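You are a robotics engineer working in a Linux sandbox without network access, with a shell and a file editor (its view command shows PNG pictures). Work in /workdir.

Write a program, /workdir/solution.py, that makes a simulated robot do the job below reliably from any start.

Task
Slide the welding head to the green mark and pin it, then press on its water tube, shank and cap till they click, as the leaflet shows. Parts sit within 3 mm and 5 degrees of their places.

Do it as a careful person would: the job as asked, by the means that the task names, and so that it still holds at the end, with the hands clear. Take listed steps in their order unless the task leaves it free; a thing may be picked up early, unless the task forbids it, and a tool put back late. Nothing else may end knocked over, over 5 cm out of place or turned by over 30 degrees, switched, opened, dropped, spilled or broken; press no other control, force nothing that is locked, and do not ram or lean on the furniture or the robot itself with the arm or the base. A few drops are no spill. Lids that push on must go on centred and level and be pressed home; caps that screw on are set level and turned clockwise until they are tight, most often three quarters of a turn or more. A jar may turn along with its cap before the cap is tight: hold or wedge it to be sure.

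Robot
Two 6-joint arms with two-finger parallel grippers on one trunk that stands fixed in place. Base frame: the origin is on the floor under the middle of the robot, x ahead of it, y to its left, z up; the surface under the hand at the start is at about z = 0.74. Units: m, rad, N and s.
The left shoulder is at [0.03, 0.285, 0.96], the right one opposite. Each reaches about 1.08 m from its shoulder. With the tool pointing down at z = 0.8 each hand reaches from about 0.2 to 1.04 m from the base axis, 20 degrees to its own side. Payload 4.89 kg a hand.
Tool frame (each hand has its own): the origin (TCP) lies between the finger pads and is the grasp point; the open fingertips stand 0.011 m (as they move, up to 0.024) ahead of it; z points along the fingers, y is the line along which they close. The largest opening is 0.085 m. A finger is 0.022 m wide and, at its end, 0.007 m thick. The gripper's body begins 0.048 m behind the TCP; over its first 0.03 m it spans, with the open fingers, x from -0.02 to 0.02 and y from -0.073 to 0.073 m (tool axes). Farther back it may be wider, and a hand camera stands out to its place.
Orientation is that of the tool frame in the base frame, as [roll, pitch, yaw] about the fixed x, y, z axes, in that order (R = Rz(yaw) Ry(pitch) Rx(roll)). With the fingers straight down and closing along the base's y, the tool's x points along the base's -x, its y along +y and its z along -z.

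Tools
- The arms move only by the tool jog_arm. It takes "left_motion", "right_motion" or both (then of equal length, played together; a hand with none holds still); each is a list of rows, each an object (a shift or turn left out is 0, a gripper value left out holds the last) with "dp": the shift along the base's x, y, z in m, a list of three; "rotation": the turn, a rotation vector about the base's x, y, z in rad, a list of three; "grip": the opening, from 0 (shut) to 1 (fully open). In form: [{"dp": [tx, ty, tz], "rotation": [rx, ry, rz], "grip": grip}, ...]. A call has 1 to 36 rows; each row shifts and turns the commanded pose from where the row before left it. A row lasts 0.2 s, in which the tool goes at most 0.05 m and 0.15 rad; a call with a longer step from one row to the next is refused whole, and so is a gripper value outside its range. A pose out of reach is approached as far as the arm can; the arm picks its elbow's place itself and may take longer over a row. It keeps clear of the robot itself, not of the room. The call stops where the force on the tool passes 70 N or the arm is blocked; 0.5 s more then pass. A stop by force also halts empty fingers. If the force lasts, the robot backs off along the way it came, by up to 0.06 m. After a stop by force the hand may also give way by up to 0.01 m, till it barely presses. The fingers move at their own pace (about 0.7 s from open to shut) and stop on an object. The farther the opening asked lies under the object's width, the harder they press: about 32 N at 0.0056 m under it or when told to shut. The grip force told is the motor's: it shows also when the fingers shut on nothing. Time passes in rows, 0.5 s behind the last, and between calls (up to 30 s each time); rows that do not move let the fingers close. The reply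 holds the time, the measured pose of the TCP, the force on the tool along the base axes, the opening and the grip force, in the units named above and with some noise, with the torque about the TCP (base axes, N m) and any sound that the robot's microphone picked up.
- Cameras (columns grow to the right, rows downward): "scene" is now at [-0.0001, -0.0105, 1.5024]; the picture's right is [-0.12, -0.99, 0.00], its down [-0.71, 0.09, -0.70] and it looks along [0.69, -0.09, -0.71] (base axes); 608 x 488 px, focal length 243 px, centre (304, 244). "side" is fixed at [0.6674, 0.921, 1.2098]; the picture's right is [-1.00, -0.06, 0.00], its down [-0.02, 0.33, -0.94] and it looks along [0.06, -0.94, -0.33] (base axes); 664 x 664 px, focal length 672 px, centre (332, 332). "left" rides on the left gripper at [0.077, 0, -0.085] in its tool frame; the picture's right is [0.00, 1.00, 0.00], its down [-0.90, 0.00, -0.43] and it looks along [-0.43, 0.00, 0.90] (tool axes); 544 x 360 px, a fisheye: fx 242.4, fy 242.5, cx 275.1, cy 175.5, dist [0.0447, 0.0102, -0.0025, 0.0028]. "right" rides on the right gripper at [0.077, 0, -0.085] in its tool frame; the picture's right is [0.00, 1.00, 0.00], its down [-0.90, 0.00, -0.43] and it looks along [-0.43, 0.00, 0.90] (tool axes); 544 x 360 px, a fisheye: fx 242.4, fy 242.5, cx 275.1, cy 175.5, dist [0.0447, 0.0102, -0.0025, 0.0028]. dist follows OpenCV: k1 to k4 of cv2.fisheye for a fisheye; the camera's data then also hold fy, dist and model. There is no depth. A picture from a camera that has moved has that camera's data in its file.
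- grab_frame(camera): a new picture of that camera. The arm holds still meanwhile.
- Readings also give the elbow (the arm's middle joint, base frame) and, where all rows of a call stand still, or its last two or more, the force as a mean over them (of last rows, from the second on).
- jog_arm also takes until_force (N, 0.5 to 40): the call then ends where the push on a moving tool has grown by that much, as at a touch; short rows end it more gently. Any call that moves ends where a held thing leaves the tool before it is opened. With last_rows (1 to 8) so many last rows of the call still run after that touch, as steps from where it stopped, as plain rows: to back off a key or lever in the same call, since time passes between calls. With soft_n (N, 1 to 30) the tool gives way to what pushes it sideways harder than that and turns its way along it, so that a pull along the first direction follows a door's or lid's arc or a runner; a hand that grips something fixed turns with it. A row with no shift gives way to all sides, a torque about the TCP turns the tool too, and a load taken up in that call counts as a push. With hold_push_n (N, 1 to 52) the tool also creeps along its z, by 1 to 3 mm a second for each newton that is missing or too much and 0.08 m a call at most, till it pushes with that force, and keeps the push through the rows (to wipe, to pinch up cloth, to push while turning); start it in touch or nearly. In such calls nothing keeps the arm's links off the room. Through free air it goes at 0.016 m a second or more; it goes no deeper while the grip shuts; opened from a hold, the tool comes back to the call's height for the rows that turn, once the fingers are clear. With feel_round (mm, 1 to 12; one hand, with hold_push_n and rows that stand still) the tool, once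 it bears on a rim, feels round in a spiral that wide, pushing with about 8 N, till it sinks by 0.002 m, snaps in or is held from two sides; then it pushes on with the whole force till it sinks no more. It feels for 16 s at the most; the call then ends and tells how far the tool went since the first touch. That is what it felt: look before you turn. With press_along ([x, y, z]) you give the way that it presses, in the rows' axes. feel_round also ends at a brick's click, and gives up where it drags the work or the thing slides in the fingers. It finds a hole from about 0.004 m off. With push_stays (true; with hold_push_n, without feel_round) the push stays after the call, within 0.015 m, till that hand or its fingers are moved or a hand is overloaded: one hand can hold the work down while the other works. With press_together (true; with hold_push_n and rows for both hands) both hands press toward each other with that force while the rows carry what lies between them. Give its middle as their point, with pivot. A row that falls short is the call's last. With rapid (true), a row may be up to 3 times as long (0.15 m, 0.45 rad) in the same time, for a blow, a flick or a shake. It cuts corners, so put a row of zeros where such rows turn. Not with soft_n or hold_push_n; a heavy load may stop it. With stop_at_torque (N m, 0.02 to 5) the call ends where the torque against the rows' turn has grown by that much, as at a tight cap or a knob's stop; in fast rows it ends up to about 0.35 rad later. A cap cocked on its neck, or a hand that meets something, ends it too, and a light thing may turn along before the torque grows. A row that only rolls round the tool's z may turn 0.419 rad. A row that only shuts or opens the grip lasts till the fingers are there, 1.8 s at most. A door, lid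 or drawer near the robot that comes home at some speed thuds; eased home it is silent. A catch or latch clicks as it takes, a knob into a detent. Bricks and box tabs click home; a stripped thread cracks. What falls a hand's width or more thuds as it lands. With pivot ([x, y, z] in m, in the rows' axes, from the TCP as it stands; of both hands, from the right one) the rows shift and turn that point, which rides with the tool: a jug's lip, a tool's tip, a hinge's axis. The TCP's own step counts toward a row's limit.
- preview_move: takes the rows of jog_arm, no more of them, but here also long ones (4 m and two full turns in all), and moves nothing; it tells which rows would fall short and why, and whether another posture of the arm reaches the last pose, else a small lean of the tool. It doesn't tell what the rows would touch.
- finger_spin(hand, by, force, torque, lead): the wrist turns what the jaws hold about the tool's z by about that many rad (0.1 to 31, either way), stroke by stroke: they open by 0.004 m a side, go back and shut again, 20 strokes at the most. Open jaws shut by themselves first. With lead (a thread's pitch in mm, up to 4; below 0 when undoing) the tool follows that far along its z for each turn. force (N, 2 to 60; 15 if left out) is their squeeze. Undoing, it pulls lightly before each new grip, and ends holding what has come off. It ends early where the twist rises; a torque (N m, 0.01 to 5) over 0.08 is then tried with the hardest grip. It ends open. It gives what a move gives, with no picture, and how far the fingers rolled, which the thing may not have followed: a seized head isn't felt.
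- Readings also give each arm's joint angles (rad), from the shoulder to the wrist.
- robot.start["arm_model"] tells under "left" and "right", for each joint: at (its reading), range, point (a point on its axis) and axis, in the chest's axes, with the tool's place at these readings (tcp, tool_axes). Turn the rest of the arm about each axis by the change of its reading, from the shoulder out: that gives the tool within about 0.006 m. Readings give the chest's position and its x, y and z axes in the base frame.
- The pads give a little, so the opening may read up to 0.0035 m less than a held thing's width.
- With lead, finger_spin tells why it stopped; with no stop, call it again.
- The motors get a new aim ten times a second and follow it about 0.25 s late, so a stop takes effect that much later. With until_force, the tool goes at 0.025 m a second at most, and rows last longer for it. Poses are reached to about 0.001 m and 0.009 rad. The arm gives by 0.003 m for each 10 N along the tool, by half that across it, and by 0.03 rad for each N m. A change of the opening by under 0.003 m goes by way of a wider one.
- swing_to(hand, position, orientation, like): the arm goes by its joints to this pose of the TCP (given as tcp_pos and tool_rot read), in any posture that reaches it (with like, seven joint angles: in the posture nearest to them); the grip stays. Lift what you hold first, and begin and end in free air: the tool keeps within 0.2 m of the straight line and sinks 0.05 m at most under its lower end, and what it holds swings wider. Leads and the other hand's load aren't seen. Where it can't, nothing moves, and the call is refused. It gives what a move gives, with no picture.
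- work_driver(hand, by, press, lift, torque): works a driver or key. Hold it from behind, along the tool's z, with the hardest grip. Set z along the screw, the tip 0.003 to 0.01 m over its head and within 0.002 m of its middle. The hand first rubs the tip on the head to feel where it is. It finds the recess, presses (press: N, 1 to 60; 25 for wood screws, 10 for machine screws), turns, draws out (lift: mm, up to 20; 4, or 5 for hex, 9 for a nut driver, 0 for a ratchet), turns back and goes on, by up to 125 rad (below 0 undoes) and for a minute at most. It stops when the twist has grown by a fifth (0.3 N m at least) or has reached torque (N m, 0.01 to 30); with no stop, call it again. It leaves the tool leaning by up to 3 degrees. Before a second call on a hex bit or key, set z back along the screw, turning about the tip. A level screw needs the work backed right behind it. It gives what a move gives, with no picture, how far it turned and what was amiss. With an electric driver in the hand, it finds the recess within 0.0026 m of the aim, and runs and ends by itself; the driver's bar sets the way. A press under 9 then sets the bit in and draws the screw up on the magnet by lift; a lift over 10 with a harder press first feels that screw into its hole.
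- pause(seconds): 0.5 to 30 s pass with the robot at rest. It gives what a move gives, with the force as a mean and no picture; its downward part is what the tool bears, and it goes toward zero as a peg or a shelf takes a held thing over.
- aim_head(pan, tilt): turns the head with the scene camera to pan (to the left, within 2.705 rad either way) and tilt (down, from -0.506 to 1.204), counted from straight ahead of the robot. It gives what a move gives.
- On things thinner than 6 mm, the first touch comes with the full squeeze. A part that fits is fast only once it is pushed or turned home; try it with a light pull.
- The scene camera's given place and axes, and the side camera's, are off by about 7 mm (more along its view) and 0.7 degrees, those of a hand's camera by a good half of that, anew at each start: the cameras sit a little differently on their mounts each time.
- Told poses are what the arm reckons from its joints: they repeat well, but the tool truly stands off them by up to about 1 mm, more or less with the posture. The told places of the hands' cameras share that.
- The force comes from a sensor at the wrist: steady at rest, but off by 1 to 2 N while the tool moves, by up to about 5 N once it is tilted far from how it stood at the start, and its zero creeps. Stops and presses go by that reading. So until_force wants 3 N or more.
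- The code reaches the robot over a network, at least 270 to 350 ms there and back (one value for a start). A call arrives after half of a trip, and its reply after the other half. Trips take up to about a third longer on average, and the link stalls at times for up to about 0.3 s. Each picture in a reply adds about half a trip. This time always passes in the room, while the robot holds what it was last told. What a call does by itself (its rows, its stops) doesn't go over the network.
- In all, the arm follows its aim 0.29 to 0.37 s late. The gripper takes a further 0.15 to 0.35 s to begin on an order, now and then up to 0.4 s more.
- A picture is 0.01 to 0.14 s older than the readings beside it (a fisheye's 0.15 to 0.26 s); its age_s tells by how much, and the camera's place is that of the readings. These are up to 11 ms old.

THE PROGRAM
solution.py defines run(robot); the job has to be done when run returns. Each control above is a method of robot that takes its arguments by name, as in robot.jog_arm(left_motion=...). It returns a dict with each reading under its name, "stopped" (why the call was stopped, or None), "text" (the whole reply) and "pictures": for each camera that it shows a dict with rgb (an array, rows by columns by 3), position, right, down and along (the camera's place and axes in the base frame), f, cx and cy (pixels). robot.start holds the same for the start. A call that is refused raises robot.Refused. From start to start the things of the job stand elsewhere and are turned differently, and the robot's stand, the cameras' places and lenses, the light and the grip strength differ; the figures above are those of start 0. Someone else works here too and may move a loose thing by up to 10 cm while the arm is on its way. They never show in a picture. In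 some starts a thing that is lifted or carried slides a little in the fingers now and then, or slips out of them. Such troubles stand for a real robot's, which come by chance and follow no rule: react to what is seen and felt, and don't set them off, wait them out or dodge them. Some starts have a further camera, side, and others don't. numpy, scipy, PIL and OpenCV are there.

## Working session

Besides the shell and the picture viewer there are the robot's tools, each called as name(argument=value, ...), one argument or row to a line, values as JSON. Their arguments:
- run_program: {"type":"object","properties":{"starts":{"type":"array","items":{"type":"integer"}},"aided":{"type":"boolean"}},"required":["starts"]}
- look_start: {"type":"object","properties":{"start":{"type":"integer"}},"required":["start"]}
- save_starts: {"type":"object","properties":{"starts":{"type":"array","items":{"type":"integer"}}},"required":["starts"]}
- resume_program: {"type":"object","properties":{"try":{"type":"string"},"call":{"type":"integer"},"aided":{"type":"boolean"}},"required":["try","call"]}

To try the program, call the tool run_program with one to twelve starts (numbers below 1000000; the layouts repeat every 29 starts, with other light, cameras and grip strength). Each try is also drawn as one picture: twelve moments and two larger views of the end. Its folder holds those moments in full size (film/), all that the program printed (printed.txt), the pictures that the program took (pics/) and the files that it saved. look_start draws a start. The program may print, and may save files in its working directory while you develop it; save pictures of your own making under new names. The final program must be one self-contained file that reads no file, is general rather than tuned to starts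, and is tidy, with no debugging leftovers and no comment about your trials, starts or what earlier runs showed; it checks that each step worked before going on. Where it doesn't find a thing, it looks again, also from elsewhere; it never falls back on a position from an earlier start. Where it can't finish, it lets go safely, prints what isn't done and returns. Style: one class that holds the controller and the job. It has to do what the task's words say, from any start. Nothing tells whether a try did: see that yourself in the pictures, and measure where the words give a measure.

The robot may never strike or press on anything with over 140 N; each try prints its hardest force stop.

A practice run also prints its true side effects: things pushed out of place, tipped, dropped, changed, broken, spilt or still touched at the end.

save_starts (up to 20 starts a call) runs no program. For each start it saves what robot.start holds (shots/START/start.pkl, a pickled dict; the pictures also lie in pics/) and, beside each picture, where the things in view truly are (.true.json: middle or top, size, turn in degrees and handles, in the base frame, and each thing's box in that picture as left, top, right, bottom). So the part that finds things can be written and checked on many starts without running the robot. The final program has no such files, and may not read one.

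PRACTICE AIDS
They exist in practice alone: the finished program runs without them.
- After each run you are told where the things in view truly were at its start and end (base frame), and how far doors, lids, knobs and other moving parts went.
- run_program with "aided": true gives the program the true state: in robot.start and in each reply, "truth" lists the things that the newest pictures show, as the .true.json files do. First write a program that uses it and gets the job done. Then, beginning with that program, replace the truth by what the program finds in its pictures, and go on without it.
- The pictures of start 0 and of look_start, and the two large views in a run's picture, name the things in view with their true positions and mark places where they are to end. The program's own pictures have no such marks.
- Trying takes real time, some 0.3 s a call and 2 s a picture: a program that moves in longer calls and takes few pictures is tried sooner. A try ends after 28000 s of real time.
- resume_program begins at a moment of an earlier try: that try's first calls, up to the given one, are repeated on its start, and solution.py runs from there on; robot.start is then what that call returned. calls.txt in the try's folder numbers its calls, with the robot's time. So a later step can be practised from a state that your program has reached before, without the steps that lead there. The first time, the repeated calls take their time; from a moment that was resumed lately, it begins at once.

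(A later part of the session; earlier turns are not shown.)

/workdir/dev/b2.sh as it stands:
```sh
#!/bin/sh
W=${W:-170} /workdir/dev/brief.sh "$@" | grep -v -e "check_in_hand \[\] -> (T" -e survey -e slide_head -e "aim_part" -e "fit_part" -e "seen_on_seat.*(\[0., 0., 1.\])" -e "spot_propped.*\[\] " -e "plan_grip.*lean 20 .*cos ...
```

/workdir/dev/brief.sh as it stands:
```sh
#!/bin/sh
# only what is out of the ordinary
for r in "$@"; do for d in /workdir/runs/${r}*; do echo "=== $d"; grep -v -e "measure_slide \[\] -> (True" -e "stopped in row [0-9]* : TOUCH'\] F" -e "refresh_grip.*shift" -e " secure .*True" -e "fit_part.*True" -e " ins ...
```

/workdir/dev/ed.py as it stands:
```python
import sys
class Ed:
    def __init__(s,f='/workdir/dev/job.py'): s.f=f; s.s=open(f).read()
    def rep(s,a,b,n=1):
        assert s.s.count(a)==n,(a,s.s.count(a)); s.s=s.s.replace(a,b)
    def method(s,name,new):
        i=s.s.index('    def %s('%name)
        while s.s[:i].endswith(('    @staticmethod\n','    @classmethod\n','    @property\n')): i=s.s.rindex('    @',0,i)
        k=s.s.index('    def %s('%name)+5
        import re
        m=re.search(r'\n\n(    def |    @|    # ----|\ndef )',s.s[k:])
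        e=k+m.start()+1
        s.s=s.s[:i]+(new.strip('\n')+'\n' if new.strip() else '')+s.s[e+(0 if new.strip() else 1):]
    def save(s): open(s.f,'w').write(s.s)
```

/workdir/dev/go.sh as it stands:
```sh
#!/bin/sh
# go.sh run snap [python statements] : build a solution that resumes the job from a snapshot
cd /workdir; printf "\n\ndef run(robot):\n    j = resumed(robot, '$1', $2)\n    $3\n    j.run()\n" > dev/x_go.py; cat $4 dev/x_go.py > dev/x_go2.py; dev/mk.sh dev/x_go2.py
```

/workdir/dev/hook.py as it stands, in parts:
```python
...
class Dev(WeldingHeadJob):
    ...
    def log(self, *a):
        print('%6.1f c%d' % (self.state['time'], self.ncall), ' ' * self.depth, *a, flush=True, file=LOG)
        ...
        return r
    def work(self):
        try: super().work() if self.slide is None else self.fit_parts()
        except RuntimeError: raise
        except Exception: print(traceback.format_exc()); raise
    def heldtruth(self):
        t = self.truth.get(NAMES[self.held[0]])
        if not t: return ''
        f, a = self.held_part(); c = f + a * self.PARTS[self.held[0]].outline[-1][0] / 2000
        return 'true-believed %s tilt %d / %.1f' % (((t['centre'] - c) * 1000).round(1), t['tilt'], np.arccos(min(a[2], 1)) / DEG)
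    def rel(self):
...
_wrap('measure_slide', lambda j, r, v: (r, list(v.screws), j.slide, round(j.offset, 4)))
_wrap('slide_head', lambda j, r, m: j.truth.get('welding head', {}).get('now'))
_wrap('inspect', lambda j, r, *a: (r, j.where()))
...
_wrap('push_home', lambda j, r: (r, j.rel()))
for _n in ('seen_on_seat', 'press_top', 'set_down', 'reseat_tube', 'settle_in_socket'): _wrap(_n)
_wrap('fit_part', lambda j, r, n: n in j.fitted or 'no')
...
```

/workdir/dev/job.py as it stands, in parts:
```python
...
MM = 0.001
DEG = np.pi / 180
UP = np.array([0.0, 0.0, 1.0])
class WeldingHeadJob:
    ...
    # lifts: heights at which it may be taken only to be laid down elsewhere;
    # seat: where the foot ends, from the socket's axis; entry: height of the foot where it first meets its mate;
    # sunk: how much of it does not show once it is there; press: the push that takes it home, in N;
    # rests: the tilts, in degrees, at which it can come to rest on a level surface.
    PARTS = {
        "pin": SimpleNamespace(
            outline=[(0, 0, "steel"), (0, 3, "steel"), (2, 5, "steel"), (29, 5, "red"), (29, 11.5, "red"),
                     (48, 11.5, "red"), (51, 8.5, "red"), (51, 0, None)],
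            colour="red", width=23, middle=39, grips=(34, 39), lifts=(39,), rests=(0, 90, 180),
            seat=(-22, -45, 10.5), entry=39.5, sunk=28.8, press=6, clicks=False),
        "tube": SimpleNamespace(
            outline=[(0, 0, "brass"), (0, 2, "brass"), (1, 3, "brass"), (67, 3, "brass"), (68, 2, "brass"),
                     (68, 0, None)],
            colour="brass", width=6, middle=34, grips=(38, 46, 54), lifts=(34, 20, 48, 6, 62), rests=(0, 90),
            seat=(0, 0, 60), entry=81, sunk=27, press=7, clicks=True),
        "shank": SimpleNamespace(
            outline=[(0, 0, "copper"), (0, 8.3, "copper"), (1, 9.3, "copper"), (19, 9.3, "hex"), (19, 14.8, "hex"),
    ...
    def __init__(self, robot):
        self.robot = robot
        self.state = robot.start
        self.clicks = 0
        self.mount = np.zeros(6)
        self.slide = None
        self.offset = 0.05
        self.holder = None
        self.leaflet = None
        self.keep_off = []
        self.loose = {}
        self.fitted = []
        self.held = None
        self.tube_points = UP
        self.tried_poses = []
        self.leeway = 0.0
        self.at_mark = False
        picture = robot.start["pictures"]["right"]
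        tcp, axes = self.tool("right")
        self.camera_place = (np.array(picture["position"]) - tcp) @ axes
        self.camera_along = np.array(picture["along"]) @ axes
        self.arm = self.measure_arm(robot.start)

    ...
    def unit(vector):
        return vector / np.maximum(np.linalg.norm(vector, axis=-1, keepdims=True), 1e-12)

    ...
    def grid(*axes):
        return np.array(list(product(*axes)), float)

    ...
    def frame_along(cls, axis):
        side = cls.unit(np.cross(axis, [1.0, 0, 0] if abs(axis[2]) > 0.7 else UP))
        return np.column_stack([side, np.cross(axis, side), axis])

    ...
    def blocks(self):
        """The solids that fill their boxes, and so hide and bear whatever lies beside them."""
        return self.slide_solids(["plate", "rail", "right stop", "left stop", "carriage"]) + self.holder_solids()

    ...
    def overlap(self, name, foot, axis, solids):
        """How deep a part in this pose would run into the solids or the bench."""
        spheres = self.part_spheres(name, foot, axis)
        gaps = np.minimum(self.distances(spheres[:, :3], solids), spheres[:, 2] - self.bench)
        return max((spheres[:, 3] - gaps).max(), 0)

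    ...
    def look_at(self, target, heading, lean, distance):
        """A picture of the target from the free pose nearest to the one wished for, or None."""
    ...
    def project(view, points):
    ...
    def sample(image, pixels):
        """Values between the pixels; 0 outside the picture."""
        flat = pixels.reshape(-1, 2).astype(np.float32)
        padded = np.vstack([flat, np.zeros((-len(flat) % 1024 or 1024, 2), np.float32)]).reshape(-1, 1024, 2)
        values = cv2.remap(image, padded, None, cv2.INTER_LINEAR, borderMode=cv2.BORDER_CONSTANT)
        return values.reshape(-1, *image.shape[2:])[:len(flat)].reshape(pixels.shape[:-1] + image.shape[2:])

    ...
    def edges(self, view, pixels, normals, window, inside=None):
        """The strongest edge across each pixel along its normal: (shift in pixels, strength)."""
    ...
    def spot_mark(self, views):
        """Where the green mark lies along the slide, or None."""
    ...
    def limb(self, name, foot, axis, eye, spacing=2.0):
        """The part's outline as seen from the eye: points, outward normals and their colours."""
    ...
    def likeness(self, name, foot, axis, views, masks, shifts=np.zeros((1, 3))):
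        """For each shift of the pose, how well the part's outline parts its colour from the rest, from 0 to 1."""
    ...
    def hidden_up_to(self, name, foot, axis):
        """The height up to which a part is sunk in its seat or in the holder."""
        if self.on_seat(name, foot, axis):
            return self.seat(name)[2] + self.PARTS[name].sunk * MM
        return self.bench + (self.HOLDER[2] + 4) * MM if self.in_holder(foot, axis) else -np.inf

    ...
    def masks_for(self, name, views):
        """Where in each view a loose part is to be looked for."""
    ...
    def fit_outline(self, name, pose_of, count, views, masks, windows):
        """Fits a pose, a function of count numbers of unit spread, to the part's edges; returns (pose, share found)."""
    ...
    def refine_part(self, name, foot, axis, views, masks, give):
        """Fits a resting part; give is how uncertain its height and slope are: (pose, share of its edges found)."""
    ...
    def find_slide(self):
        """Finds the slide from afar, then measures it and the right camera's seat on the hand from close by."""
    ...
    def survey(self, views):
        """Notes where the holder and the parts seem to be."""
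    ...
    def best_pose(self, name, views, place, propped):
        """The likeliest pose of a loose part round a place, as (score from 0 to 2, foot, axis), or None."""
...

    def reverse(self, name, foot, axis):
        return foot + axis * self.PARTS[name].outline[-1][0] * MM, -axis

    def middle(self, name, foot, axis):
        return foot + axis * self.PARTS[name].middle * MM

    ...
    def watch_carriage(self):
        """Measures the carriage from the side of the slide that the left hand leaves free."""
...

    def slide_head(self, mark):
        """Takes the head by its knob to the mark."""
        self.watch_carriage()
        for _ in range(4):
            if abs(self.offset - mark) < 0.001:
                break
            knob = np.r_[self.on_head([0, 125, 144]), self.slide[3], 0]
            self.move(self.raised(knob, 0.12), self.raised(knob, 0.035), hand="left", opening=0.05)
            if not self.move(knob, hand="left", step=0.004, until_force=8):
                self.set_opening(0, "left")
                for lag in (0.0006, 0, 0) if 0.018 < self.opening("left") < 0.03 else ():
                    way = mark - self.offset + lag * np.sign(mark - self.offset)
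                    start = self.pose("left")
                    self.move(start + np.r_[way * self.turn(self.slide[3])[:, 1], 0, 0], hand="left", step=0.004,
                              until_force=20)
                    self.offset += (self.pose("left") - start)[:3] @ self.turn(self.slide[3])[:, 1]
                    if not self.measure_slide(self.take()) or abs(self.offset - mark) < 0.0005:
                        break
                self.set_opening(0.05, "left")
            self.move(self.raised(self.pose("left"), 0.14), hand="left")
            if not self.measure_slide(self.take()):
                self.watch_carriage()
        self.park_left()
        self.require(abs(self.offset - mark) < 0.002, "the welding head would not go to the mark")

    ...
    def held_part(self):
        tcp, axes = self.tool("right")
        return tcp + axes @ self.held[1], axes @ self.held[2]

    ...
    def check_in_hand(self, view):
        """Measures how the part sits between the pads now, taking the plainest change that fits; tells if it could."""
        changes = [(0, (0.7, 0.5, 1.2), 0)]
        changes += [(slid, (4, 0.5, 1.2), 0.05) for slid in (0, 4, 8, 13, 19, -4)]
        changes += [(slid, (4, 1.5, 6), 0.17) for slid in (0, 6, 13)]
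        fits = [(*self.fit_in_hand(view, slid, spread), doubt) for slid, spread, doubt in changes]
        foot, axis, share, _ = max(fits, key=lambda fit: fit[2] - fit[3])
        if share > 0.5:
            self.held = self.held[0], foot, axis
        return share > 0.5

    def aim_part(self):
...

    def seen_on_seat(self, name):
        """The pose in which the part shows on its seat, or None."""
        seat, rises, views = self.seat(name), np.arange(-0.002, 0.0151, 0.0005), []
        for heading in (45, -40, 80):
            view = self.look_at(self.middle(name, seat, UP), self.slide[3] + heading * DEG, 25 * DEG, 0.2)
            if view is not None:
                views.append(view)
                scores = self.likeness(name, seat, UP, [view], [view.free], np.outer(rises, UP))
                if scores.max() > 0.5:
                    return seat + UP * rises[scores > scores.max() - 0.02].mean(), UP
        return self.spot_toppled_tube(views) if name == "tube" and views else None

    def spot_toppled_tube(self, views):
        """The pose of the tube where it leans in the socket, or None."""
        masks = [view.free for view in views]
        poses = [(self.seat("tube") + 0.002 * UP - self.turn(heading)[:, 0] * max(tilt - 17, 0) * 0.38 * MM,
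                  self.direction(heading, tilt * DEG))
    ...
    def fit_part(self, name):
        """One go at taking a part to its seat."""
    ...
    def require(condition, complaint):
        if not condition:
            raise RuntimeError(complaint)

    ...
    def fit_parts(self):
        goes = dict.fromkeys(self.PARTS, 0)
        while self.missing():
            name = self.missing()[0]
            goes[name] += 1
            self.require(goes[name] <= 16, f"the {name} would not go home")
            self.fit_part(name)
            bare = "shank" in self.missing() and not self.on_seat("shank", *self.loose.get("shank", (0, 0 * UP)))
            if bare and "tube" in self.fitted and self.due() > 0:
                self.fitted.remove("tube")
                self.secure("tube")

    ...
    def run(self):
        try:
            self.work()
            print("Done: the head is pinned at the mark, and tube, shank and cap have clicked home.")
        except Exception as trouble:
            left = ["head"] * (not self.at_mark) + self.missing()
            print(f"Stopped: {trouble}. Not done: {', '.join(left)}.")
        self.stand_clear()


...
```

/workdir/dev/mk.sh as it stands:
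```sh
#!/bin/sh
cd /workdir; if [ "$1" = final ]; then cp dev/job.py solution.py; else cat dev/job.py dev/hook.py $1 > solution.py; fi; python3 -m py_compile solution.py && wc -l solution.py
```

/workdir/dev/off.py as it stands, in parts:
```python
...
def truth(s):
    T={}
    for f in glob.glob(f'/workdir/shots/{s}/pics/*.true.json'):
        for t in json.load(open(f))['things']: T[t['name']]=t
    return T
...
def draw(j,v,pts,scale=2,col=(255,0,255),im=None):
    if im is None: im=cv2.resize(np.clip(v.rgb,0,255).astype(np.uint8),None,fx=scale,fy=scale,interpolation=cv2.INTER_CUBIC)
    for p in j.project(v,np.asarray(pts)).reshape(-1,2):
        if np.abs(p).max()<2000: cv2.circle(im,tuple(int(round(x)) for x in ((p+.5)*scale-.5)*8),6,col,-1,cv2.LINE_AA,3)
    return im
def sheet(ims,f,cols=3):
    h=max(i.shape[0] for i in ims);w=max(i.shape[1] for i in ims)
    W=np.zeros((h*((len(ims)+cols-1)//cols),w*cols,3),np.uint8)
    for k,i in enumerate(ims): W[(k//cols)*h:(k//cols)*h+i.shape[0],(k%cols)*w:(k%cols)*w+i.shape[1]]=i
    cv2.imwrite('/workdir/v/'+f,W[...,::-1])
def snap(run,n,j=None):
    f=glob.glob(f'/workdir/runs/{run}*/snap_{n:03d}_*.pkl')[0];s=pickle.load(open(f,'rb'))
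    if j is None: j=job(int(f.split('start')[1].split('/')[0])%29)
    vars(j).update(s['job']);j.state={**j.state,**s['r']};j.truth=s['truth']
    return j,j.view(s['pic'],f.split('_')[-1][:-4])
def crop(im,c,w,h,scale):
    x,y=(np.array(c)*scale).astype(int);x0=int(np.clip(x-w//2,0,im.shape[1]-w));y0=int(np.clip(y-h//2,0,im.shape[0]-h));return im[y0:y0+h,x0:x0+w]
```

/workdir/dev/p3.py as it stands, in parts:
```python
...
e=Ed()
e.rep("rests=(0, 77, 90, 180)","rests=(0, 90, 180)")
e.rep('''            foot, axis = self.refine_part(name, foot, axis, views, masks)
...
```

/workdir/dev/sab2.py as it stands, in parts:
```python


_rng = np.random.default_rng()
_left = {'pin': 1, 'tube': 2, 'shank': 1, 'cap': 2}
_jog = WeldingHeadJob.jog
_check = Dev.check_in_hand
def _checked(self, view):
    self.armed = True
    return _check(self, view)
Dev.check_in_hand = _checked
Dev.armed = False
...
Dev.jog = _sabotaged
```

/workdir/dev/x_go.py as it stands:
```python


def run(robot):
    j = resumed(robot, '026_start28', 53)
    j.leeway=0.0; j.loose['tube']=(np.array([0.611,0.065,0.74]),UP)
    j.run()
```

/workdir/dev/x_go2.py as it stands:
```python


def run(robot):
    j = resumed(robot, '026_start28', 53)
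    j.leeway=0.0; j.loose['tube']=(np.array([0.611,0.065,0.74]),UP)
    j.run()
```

View /workdir/v/a.png

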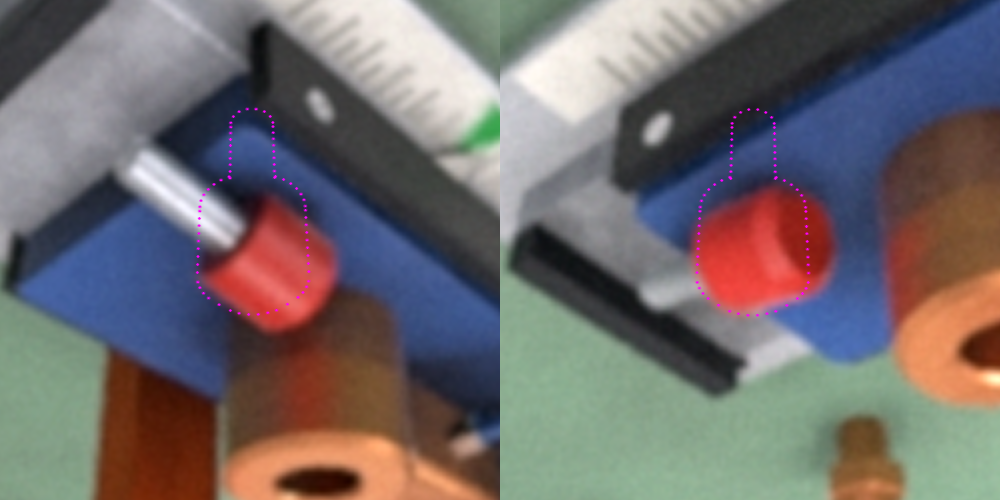

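```bash
cd /workdir/dev; cat > p12.py <<'E'
from ed import *
e=Ed()
e.method('seen_on_seat','''    def seen_on_seat(self, name):
        """The pose in which the part shows on its seat, or None. Pin and tube must fit edge for edge."""
        seat, rises, views = self.seat(name), np.arange(-0.002, 0.0151, 0.0005), []
        for heading in (45, -40, 80):
            view = self.look_at(self.middle(name, seat, UP), self.slide[3] + heading * DEG, 25 * DEG, 0.2)
            if view is None:
                continue
            views.append(view)
            scores = self.likeness(name, seat, UP, [view], [view.free], np.outer(rises, UP))
            foot = seat + UP * rises[scores > scores.max() - 0.02].mean()
            _, share = self.fit_outline(name, lambda shift: (foot + shift[:3] * MM, UP), 3, [view], [view.free],
                                        (2.5, 1.5))
            if scores.max() > 0.5 and (share > 0.72 or name in ("shank", "cap")):
                return foot, UP
        return self.spot_toppled_tube(views) if name == "tube" and views else None
''')
e.rep('''        self.at_mark = False
''','''        self.mark = None
''')
e.rep('''    def slide_head(self, mark):
        """Takes the head by its knob to the mark."""
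        self.watch_carriage()
        for _ in range(4):
            if abs(self.offset - mark) < 0.001:
''','''    def at_mark(self, tolerance):
        return self.mark is not None and abs(self.offset - self.mark) < tolerance

    def slide_head(self):
        """Takes the head by its knob to the mark."""
        self.watch_carriage()
        for _ in range(4):
            if self.at_mark(0.001):
''')
e.rep("way = mark - self.offset + lag * np.sign(mark - self.offset)","way = self.mark - self.offset + lag * np.sign(self.mark - self.offset)")
e.rep("or abs(self.offset - mark) < 0.0005:","or self.at_mark(0.0005):")
e.rep("self.require(abs(self.offset - mark) < 0.002, ","self.require(self.at_mark(0.002), ")
e.rep('''            self.fit_part(name)
            bare''','''            if name == "pin" and not self.at_mark(0.002):
                self.slide_head()
            self.fit_part(name)
            bare''')
e.method('work','''    def work(self):
        views = self.find_slide()
        self.mark = self.spot_mark(views)
        self.require(self.mark is not None, "the green mark was not found")
        self.survey(views)
        self.slide_head()
        self.fit_parts()
        self.require(self.at_mark(0.0035), "the welding head has left the mark")
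''')
e.rep('["head"] * (not self.at_mark)','["head"] * (not self.at_mark(0.0035))')
e.save()
E
python3 p12.py; sed -i "s/_wrap('slide_head', lambda j, r, m:/_wrap('slide_head', lambda j, r:/" hook.py; cd ..; grep -h "spot_mark" runs/02[2-9]*/log.txt | cut -c1-80 | awk '{print $6}' | tr '\n' ' '; grep -h "measure_slide.*True" runs/02[2-8]*/log.txt runs/029_start{38,40,41}/log.txt | sed 's/.*float64(\([-0-9.e]*\)).*/\1/' | awk '$1<0.02' | sort -g | awk '{a[NR]=$1}END{print NR,a[1],a[2],a[3],a[int(NR/2)],a[NR-30],a[NR-10],a[NR]}'; dev/go.sh 029_start36 15 "j.mark=-0.0001; j.held=None; j.loose['pin']=(j.seat('pin'),UP); j.secure('pin')" /dev/null
```

```text
-0.0001639092138624336 -0.0001847268272185305 0.00023517378708112085 -1.0013773225872169e-05 -7.555628289717845e-05 7.069225351537568e-05 8.357063165288646e-05 -8.522027945557835e-05 -6.121088657316679e-05 -0.0001328269178242684 -0.0002342169858136477 -3.618476515191045e-05 0.00012977514473950337 4.138919561907402e-05 7.2573729434933e-05 7.688648940894673e-06 0.0001876535229974634 0.0001910297484192812 -5.697761688709447e-05 -5.9272201785570286e-05 0.00014174234590756324 -9.419618902746285e-07 8.190350944087511e-05 0.00024703977013799987 192 -0.0013 -0.0012 -0.0011 0.0002 0.0014 0.0019 0.0032
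1893 solution.py
```

resume_program(
  try="runs/029_start36",
  call=41,
  aided=true,
)

```text
start 36: the program crashed; ended at 111 s after 7 calls; force stops 0; side effects: none; picture: runs/030_start36/film.png
truly, at the start (base frame, m): locking pin middle [0.854, -0.163, 0.765], turned 111.0 degrees; brass water tube middle [0.722, -0.174, 0.78], turned -58.0 degrees; copper shank middle [0.948, -0.068, 0.788], turned -127.0 degrees; copper tip cap middle [0.94, -0.217, 0.75], turned -68.0 degrees; welding head middle [0.815, 0.174, 0.792], slid to 0.0 (shut 0.0, open 0.05)
truly, at the end (base frame, m): locking pin middle [0.794, -0.005, 0.788], turned 173.0 degrees; brass water tube middle [0.722, -0.174, 0.78], turned -58.0 degrees; copper shank middle [0.948, -0.068, 0.788], turned -127.0 degrees; copper tip cap middle [0.94, -0.217, 0.75], turned -68.0 degrees; grey parts holder middle [0.722, -0.174, 0.752], turned -58.0 degrees; welding head middle [0.815, 0.124, 0.792], slid to 0.0507 (shut 0.0, open 0.05)
truly, parts that move: welding head slides from 0 (shut) to 50 (open) mm: 0 at the start, -0.4 to 50.7 on the way, 50.7 at the end
Traceback (most recent call last):
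  File "solution.py", line 1821, in work
    try: super().work() if self.slide is None else self.fit_parts()
                                                   ~~~~~~~~~~~~~~^^
  File "solution.py", line 1754, in fit_parts
    if name == "pin" and not self.at_mark(0.002):
                             ~~~~~~~~~~~~^^^^^^^
TypeError: 'bool' object is not callable

Traceback (most recent call last):
  File "solution.py", line 1779, in run
    self.work()
    ~~~~~~~~~^^
  File "solution.py", line 1821, in work
    try: super().work() if self.slide is None else self.fit_parts()
                                                   ~~~~~~~~~~~~~~^^
  File "solution.py", line 1754, in fit_parts
    if name == "pin" and not self.at_mark(0.002):
                             ~~~~~~~~~~~~^^^^^^^
TypeError: 'bool' object is not callable

During handling of the above exception, another exception occurred:

Traceback (most recent call last):
  File "solution.py", line 1893, in run
    j.run()
    ~~~~~^^
  File "solution.py", line 1782, in run
    left = ["head"] * (not self.at_mark(0.0035)) + self.missing()
                           ~~~~~~~~~~~~^^^^^^^^
TypeError: 'bool' object is not callable
```

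```bash
cd /workdir; dev/go.sh 029_start36 15 "del j.at_mark; j.mark=-0.0001; j.held=None; j.loose['pin']=(j.seat('pin'),UP); j.secure('pin')" /dev/null; for f in runs/02[2-8]*/log.txt runs/029_start{38,40,41}/log.txt; do awk '/fit_part \[.pin.\] -> True/{p=1} p&&/measure_slide.*True/' $f; done | sed 's/.*float64(\([-0-9.e]*\)).*/\1/' | sort -g | awk '{a[NR]=$1}END{print NR,a[1],a[2],a[3],a[int(NR/2)],a[NR-3],a[NR-1],a[NR]}'
```

```text
1893 solution.py
83 -0.0008 -0.0004 -0.0002 0.0004 0.0018 0.0019 0.0021
```

resume_program(
  try="runs/029_start36",
  call=41,
  aided=true,
)

```text
start 36: the program ran to its end; ended at 366 s after 133 calls; force stops 0; side effects: none; picture: runs/031_start36/film.png
truly, at the start (base frame, m): locking pin middle [0.854, -0.163, 0.765], turned 111.0 degrees; brass water tube middle [0.722, -0.174, 0.78], turned -58.0 degrees; copper shank middle [0.948, -0.068, 0.788], turned -127.0 degrees; copper tip cap middle [0.94, -0.217, 0.75], turned -68.0 degrees; welding head middle [0.815, 0.174, 0.792], slid to 0.0 (shut 0.0, open 0.05)
truly, at the end (base frame, m): locking pin middle [0.792, 0.003, 0.805], turned -3.0 degrees; brass water tube middle [0.815, 0.049, 0.834], turned -77.0 degrees; copper shank middle [0.815, 0.049, 0.85], turned -149.0 degrees; copper tip cap middle [0.815, 0.049, 0.899], turned -81.0 degrees; grey parts holder middle [0.722, -0.174, 0.752], turned -58.0 degrees
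truly, parts that move: welding head slides from 0 (shut) to 50 (open) mm: 0 at the start, 0 to 50.7 on the way, 50.6 at the end
Done: the head is pinned at the mark, and tube, shank and cap have clicked home.
```

```bash
cd /workdir; cut -c1-330 runs/031_start36/log.txt | grep -v "fit_in_hand" | head -34
```

```text
 110.3 c47    seen_on_seat ['pin'] -> None (pic 18, cpu 0.3)
 138.1 c60     inspect ['pin'] -> (True, 'tube [ 0.723 -0.175  0.78 ] t2 err [ 1.4 -0.9 -0.5] t0 | shank [ 0.948 -0.067  0.788] t0 err [0.4 1.  0.1] t0 | cap [ 0.941 -0.216  0.75 ] t0 err [ 1.2  0.6 -0.3] t0 | pin [0.792 0.022 0.792] t93 err [-1.7 27.3  3.9] t76 holder [ 0.7219 -0.1731  0.7395 -1.0137]') (pic 23, cpu 4.3)
 138.1 c60     plan_grip ['pin'] -> fit head -86 lean -33 h 39 open 43 w 23 cost 3.5 (pic 23, cpu 0.5)
 156.3 c67     pick ['pin'] -> (True, 0.0233, 32.6, array([42.0632,  0.    , 43.3874])) (pic 25, cpu 0.2)
 162.5 c69      pic 26 true-believed [ 2.6  1.6 27.2] tilt 169 / 0.1
 162.5 c69      measure_slide [] -> (False, [3], array([0.8157, 0.0502, 0.7395, 0.0017]), np.float64(-0.0001)) (pic 26, cpu 0.0)
 162.5 c69      check_in_hand [] -> (np.True_, array([42.9693, -0.8221, 44.4716]), np.float64(59.8), 'true-believed [ 1.9  2.  28.5] tilt 169 / 0.3') (pic 26, cpu 0.3)
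 165.5 c70     aim_part [] -> (True, 'foot-seat [ 0.5 -0.2 48.7]', array([40., 60.])) (pic 26, cpu 0.3)
 177.6 c77      . {'until_force': 4} ['stopped in row 7 : TOUCH'] F [0.6, 1.0, 1.7] w 0.0229 foot-seat [ 0.2 -0.1  2.6]
 179.3 c78      . {'until_force': 4} ['stopped in row 4 : TOUCH'] F [0.3, 1.1, 1.6] w 0.0229 foot-seat [ 0.  -0.1  2.6]
 181.5 c79      . {'hold_push_n': 6} [] F [0.4, 0.8, 5.0] w 0.0229 foot-seat [ 0.2 -0.   2.4]
 181.5 c79     push_home [] -> (True, 'foot-seat [ 0.2 -0.   2.4]') (pic 26, cpu 0.0)
 191.3 c85     seen_on_seat ['pin'] -> (array([0.7938, 0.005 , 0.752 ]), array([0., 0., 1.])) (pic 27, cpu 0.1)
 191.3 c85    fit_part ['pin'] -> True (pic 27, cpu 5.5)
 199.2 c90     inspect ['tube'] -> (True, 'shank [ 0.948 -0.067  0.788] t0 err [0.4 1.  0.1] t0 | cap [ 0.941 -0.216  0.75 ] t0 err [ 1.2  0.6 -0.3] t0 | tube [ 0.723 -0.173  0.78 ] t0 err [ 1.3  0.9 -0.5] t0 holder [ 0.7234 -0.1739  0.7395 -0.9735]') (pic 29, cpu 1.6)
 199.2 c90     plan_grip ['tube'] -> fit head 20 lean 20 h 38 open 26 w 6 cost 0.1 (pic 29, cpu 0.0)
 214.8 c97     pick ['tube'] -> (True, 0.0059, 31.2, array([19.0539,  0.    , 60.0331])) (pic 31, cpu 0.2)
 218.2 c99      pic 32 true-believed [-1.6 -0.9  1.1] tilt 1 / 0.4
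 218.2 c99      measure_slide [] -> (True, [0, 1, 3, 4, 5], array([0.8153, 0.0501, 0.7398, 0.002 ]), np.float64(-0.0)) (pic 32, cpu 0.0)
 218.2 c99      check_in_hand [] -> (np.True_, array([19.5978,  0.1043, 59.6951]), np.float64(20.6), 'true-believed [-1.4 -1.   1. ] tilt 1 / 1.0') (pic 32, cpu 0.2)
 222.3 c100     aim_part [] -> (True, 'foot-seat [-0.4  0.  41.5]', array([-0., 21.])) (pic 32, cpu 0.4)
 233.9 c107      . {'until_force': 4} ['heard: snap', 'stopped in row 9 : TOUCH'] F [1.1, 0.9, 1.0] w 0.0059 foot-seat [ 0.5 -0.6 -0.1]
 235.7 c108      . {'until_force': 4} ['stopped in row 5 : TOUCH'] F [1.5, 0.6, 0.8] w 0.0059 foot-seat [ 0.5 -0.6 -0.1]
 237.9 c109      . {'hold_push_n': 5} [] F [2.2, -0.2, 4.9] w 0.0056 foot-seat [ 0.7 -0.5 -0.2]
 237.9 c109     push_home [] -> (True, 'foot-seat [ 0.7 -0.5 -0.2]') (pic 32, cpu 0.0)
 246.3 c114     seen_on_seat ['tube'] -> (array([0.8153, 0.0501, 0.7993]), array([0., 0., 1.])) (pic 33, cpu 0.1)
 246.3 c114    fit_part ['tube'] -> True (pic 33, cpu 2.3)
 253.3 c118     inspect ['shank'] -> (True, 'cap [ 0.941 -0.216  0.75 ] t0 err [ 1.2  0.6 -0.1] t0 | shank [ 0.948 -0.067  0.788] t0 err [0.1 0.9 0.4] t0 holder [ 0.7234 -0.1739  0.7395 -0.9735]') (pic 35, cpu 1.8)
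 253.3 c118     plan_grip ['shank'] -> fit head 22 lean 20 h 38 open 44 w 24 cost 0.0 (pic 35, cpu 0.0)
 269.4 c125     pick ['shank'] -> (True, 0.0237, 32.6, array([18.5327,  0.    , 58.6276])) (pic 37, cpu 0.2)
 273.1 c127      pic 38 true-believed [-0.1 -0.3  0.5] tilt 0 / 0.2
 273.1 c127      measure_slide [] -> (True, [0, 1, 3, 4, 5], array([0.8157, 0.05  , 0.7398, 0.0021]), np.float64(-0.0002)) (pic 38, cpu 0.0)
 273.1 c127      check_in_hand [] -> (np.True_, array([17.76  , -0.0009, 58.6597]), np.float64(19.6), 'true-believed [-0.4 -0.3  0.3] tilt 0 / 0.5') (pic 38, cpu 0.3)
 277.2 c128     aim_part [] -> (True, 'foot-seat [ 0.5  0.2 86.6]', array([-0., 20.])) (pic 38, cpu 0.5)
```

```bash
cd /workdir/dev; cat > p13.py <<'E'
from ed import *
e=Ed()
e.method('judged','''    def end_for_end(self, name, foot, axis, views, masks):
        """Tells whether the pin lies the other way round: the top of its head is red, the underside bears the stem."""
        votes = 0.0
        for view, mask in zip(views, masks) if name == "pin" else ():
            facing = self.unit(view.eye - foot - 0.04 * axis) @ axis
            points = foot + np.outer([0.052] if facing > 0 else [0.027], axis)
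            points = points + self.grid([-0.002, 0.002], [-0.002, 0.002], [0]) @ self.frame_along(axis).T
            pixels = self.project(view, points)
            if abs(facing) > 0.35 and self.sample(mask, pixels).min() > np.linalg.norm(points[0] - view.eye):
                votes += facing * (1 - 2 * self.sample(view.maps["red"], pixels).mean())
        self.votes = votes
        return votes > 0.15

    def judged(self, name, foot, axis, views, masks, give):
        """A guessed pose refined and scored, lower where it runs into the bench or a block: (score, foot, axis)."""
        (foot, axis), share = self.refine_part(name, foot, axis, views, masks, give)
        if self.end_for_end(name, foot, axis, views, masks):
            (foot, axis), share = self.refine_part(name, *self.reverse(name, foot, axis), views, masks, give=4)
        score = self.likeness(name, foot, axis, views, masks)[0] + 0.4 * (share - 0.8) + 0.05 * (axis[2] > 0.98)
        if self.hidden_up_to(name, foot, axis) < self.bench:
            score -= 0.05 * max(self.overlap(name, foot, axis, self.blocks()) / MM - 3, 0)
        return score, foot, axis
''')
e.method('reverse','''    def reverse(self, name, foot, axis):
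        return foot + 2 * axis * self.PARTS[name].middle * MM, -axis
''')
e.rep("rests=(0, 90, 180)","rests=(0, 77, 90, 180)")
e.rep('''        if share > 0.5:
            self.held = self.held[0], foot, axis
        return share > 0.5
''','''        if share <= 0.5:
            return False
        name = self.held[0]
        self.held = name, foot, axis
        if self.end_for_end(name, *self.held_part(), [view], [view.free]):
            self.held = name, *self.reverse(name, foot, axis)
            return False
        return True
''')
e.rep('''            if scores.max() > 0.5 and (share > 0.72 or name in ("shank", "cap")):
                return foot, UP
''','''            if scores.max() > 0.5 and (share > 0.72 or name in ("shank", "cap")):
                return None if self.end_for_end(name, foot, UP, [view], [view.free]) else (foot, UP)
''')
e.save()
E
python3 p13.py; cat > t23.py <<'E'
from off import *
import re
ims=[]
for f in sorted(glob.glob('/workdir/runs/0[23][0-9]_start*/log.txt')):
    run=f.split('/')[-2];out=[]
    if run<'022': continue
    for l in open(f):
        m=re.search(r"seen_on_seat \['pin'\] -> \(array.*\[0., 0., 1.\].*pic (\d+)",l)
        h=re.search(r"check_in_hand.*pic (\d+)",l)
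        i=re.search(r"inspect \['pin'\] -> \(True.*pic (\d+)",l)
        if not (m or h or i): continue
        try: j,v=snap(run,int((m or h or i)[1]))
        except Exception: continue
        if m:
            j.end_for_end('pin',j.seat('pin')+0.002*UP,UP,[v],[v.free]);out.append('seat %.2f'%j.votes)
            if run=='031_start36': ims.append(crop(draw(j,v,[j.seat('pin')+.053*UP],4),j.project(v,j.seat('pin')+.04*UP),450,450,4))
        elif h and j.held and j.held[0]=='pin':
            j.check_in_hand(v);out.append('hand %.2f'%j.votes)
            if run in('031_start36','029_start38'): ims.append(crop(draw(j,v,[j.held_part()[0]],3),j.project(v,j.middle('pin',*j.held_part())),450,450,3))
        elif i and j.truth.get('locking pin',{}).get('tilt',0)>20:
            n=int(i[1]);vs=[];
            if sum('lie' in o for o in out)>2: continue
            for k in range(n-4,n+1):
                j,v=snap(run,k,j);vs.append(v)
            c=np.array(j.truth['locking pin']['centre']);b=j.best_pose('pin',vs,c,True)
            if b is None: out.append('lie NONE');continue
            s,f,a=b;j.end_for_end('pin',f,a,vs,j.masks_for('pin',vs))
            out.append('lie %.2f s%.2f e%.1f t%.0f/%d'%(j.votes,s,np.linalg.norm(f+a*.0255-c)*1000,np.arccos(a[2])/DEG,j.truth['locking pin']['tilt']))
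    print(run,*out,sep=' | ',flush=True)
sheet(ims,'a.png',4)
E
timeout 570 python3 t23.py
```

```text
022_start13 | hand -0.61 | seat -0.64
022_start14 | hand -0.60 | seat -0.63
022_start15 | hand -0.58 | seat -0.62
022_start17 | hand -0.60 | seat -0.63
022_start2 | hand -0.63 | seat -0.64
022_start23 | hand -0.63 | seat -0.64
023_start2
024_start18 | hand -0.60 | seat -0.63
024_start19 | hand -0.58 | seat -0.63
024_start20
024_start21 | hand -0.58 | seat -0.62
024_start22 | hand -0.59 | seat -0.63
024_start25
025_start22
026_start10 | hand -0.56 | seat -0.61
026_start20 | hand -0.62 | seat -0.64
026_start25 | hand -0.61 | seat -0.64
026_start26 | hand -0.61 | seat -0.64
026_start27 | hand -0.44 | seat -0.64
026_start28 | lie -0.40 s1.92 e0.9 t90/90 | hand 0.00 | seat -0.64
027_start28
028_start30 | hand -0.61 | seat -0.63
028_start32 | hand -0.56 | seat -0.62
028_start34 | hand -0.59 | lie -4.51 s1.28 e19.7 t0/90 | lie -0.98 s1.45 e2.2 t90/90 | lie -0.89 s1.82 e2.6 t86/90 | hand 0.00 | seat -0.63
028_start36 | hand -0.59 | lie 0.00 s1.31 e29.1 t87/90 | lie -0.57 s1.68 e1.3 t89/90 | lie -0.96 s1.75 e0.7 t88/90
029_start36 | hand -0.59 | seat -0.15
029_start38 | hand -0.59 | lie -0.44 s1.91 e1.7 t86/90 | lie -0.20 s1.88 e0.7 t90/90 | hand 0.00 | seat -0.63
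029_start40 | hand -0.60 | seat -0.62
029_start41 | hand -0.60 | hand -0.60 | seat -0.64
030_start36
031_start36 | lie -0.43 s1.57 e0.6 t76/76 | hand 0.00 | seat 0.62
```

View /workdir/v/a.png

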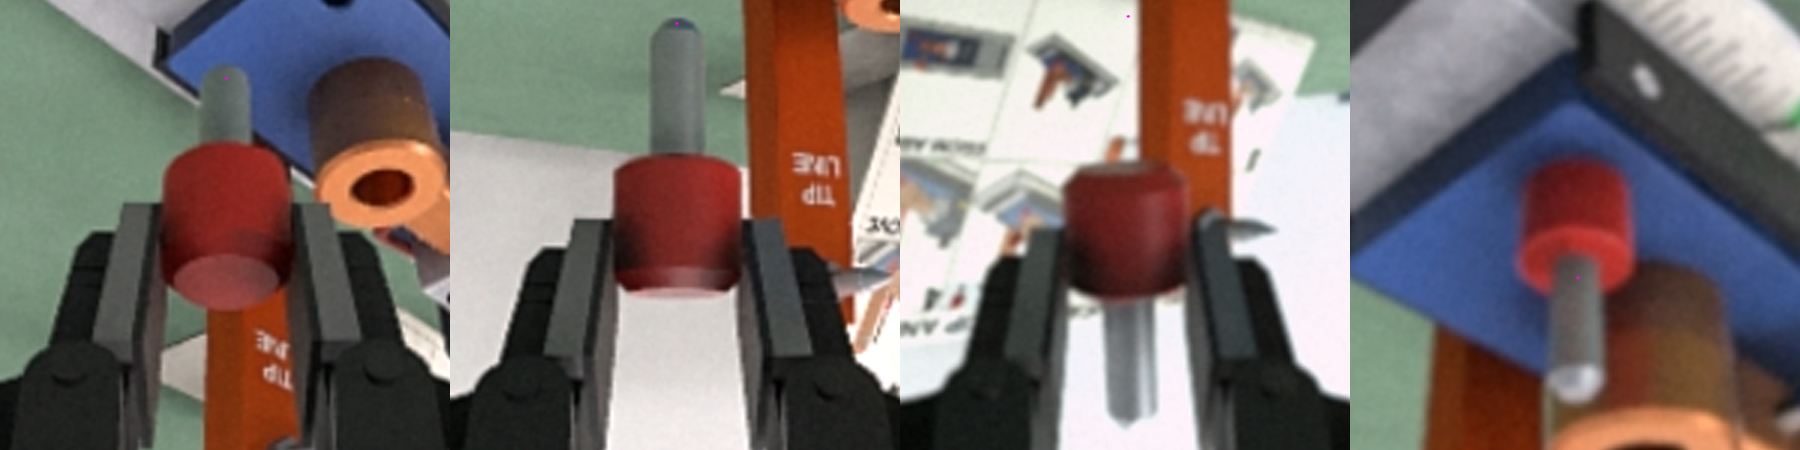

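```bash
cd /workdir/dev; cat > p14.py <<'E'
from ed import *
e=Ed()
e.method('end_for_end','''    def stem_shows(self, foot, axis, view, mask):
        """How plainly one view shows the pin this way round: edges along the stem, and a red top or a hidden base."""
        points, normals, colours = self.limb("pin", foot, axis, view.eye)
        pixels = self.project(view, points)
        across = self.unit(self.project(view, points + 0.5 * MM * normals) - pixels)
        _, strength = self.edges(view, pixels, across, 1.5, lambda line: 0.5)
        stem = (colours == "steel") & (self.sample(mask, pixels) > np.linalg.norm(points - view.eye, axis=1))
        score = 0.7 * (strength[stem] > 20).sum() / max((colours == "steel").sum(), 20)
        facing = self.unit(view.eye - foot - 0.04 * axis) @ axis
        face = self.grid([-0.002, 0.002], [-0.002, 0.002], [0.052 if facing > 0 else 0.027])
        pixels = self.project(view, foot + face @ self.frame_along(axis).T)
        if abs(facing) > 0.35 and self.sample(mask, pixels).min() > np.linalg.norm(foot + 0.04 * axis - view.eye):
            score += facing * (self.sample(view.maps["red"], pixels).mean() - 0.5)
        return score

    def end_for_end(self, name, foot, axis, views, masks):
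        """Tells whether the part is the pin and lies the other way round, which its head alone does not show."""
        if name != "pin":
            return False
        this_way, other_way = (sum(self.stem_shows(*pose, view, mask) for view, mask in zip(views, masks))
                               for pose in ((foot, axis), self.reverse(name, foot, axis)))
        self.votes = other_way - this_way
        return other_way > this_way + 0.15
''')
e.save()
E
python3 p14.py; timeout 570 python3 t23.py
```

```text
022_start13 | hand -1.11 | seat -0.54
022_start14 | hand -0.94 | seat -0.58
022_start15 | hand -1.09 | seat -0.63
022_start17 | hand -1.23 | seat -0.56
022_start2 | hand -1.18 | seat -0.73
022_start23 | hand -1.18 | seat -0.73
023_start2
024_start18 | hand -1.11 | seat -0.59
024_start19 | hand -0.91 | seat -0.48
024_start20
024_start21 | hand -1.10 | seat -0.55
024_start22 | hand -1.17 | seat -0.71
024_start25
025_start22
026_start10 | hand -1.05 | seat -0.57
026_start20 | hand -0.70 | seat -0.59
026_start25 | hand -1.04 | seat -0.64
026_start26 | hand -0.87 | seat -0.59
026_start27 | hand -0.64 | seat -0.72
026_start28 | lie -3.12 s1.92 e0.9 t90/90 | hand -0.43 | seat -0.68
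027_start28
028_start30 | hand -1.20 | seat -0.64
028_start32 | hand -1.17 | seat -0.60
028_start34 | hand -0.91 | lie -4.17 s1.28 e19.7 t0/90 | lie -2.60 s1.45 e2.2 t90/90 | lie -2.98 s1.82 e2.6 t86/90 | hand -0.45 | seat -0.71
028_start36 | hand -0.81 | lie -0.49 s1.67 e1.5 t90/90 | lie -1.25 s1.68 e1.3 t89/90 | lie -2.83 s1.75 e0.7 t88/90
029_start36 | hand -1.07 | seat -0.20
029_start38 | hand -1.07 | lie -1.64 s1.91 e1.7 t86/90 | lie -2.10 s1.88 e0.7 t90/90 | hand -0.55 | seat -0.54
029_start40 | hand -0.88 | seat -0.58
029_start41 | hand -1.23 | hand -1.12 | seat -0.68
030_start36
031_start36 | lie -3.19 s1.57 e0.6 t76/76 | hand 0.24 | seat 1.11
```

```bash
cd /workdir; sed -i '/self.votes = /d' dev/job.py; grep -n grab_frame runs/031_start36/calls.txt | sed -n 24,30p; dev/go.sh 031_start36 27 "j.fitted=[]; j.secure('pin')" /dev/null
```

```text
63:63 145.7 s grab_frame
65:65 150.2 s grab_frame
70:70 162.8 s grab_frame
86:86 191.6 s grab_frame
89:89 196.0 s grab_frame
91:91 199.5 s grab_frame
93:93 204.1 s grab_frame
1923 solution.py
```

resume_program(
  try="runs/031_start36",
  call=86,
  aided=true,
)

```text
start 36: the program ran to its end; ended at 673 s after 214 calls; force stops 0; side effects: none; picture: runs/032_start36/film.png
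truly, at the start (base frame, m): locking pin middle [0.854, -0.163, 0.765], turned 111.0 degrees; brass water tube middle [0.722, -0.174, 0.78], turned -58.0 degrees; copper shank middle [0.948, -0.068, 0.788], turned -127.0 degrees; copper tip cap middle [0.94, -0.217, 0.75], turned -68.0 degrees; welding head middle [0.815, 0.174, 0.792], slid to 0.0 (shut 0.0, open 0.05)
truly, at the end (base frame, m): locking pin middle [0.793, 0.005, 0.776], turned 110.0 degrees; brass water tube middle [0.815, 0.05, 0.834], turned -76.0 degrees; copper shank middle [0.815, 0.05, 0.85], turned -148.0 degrees; copper tip cap middle [0.815, 0.05, 0.899], turned -82.0 degrees; grey parts holder middle [0.722, -0.174, 0.752], turned -58.0 degrees
truly, parts that move: welding head slides from 0 (shut) to 50 (open) mm: 0 at the start, 0 to 50.7 on the way, 49.9 at the end
Done: the head is pinned at the mark, and tube, shank and cap have clicked home.
```

```bash
cd /workdir; W=170 dev/b2.sh 032_start36 | grep -v "TOUCH\|measure_slide" | head -40; cp dev/job.py dev/job_v7.py; sed -i "s/^_left = .*/_left = {'pin': 2, 'tube': 0, 'shank': 1, 'cap': 1}/" dev/sab2.py; dev/mk.sh dev/sab2.py
```

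```text
=== /workdir/runs/032_start36
 192.9 c87 seen_on_seat ['pin'] -> None #28
 219.7 c100 plan_grip ['pin'] -> LIFT head 72 lean 45 h 39 open 43 w 23 cost 6.1 #33
 233.8 c104 follow_part ['pin'] -> LOST #35
 236.6 c105 pick ['pin'] -> (False, 0.0433, 0.1, None) #35
 239.1 c107 seen_on_seat ['pin'] -> None #36
 265.7 c120 plan_grip ['pin'] -> LIFT head 41 lean 45 h 39 open 43 w 23 cost 5.9 #41
 279.3 c124 follow_part ['pin'] -> LOST #43
 282.0 c125 pick ['pin'] -> (False, 0.0433, 0.0, None) #43
 284.1 c127 seen_on_seat ['pin'] -> None #44
 311.3 c140 plan_grip ['pin'] -> LIFT head 86 lean 45 h 39 open 43 w 23 cost 6.2 #49
 326.1 c144 follow_part ['pin'] -> LOST #51
 328.7 c145 pick ['pin'] -> (False, 0.0433, 0.0, None) #51
 331.4 c147 seen_on_seat ['pin'] -> None #52
 357.6 c160 plan_grip ['pin'] -> LIFT head 56 lean 45 h 39 open 43 w 23 cost 5.9 #57
 414.1 c173 set_down [] -> None #59
 438.6 c186 plan_grip ['pin'] -> fit head -111 lean -40 h 39 open 43 w 23 cost 1.7 #64
 488.8 c206 push_home [] -> (True, 'foot-seat [-0.4 0.2 1.1]') #67
 543.8 c235 push_home [] -> (True, 'foot-seat [ 0.3 -0.6 0.2]') #73
 603.5 c263 push_home [] -> (True, 'foot-seat [ 0.7 -0.4 -0. ]') #79
 658.9 c292 push_home [] -> (True, 'foot-seat [ 1. -0.5 -0. ]') #85
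1940 solution.py
```

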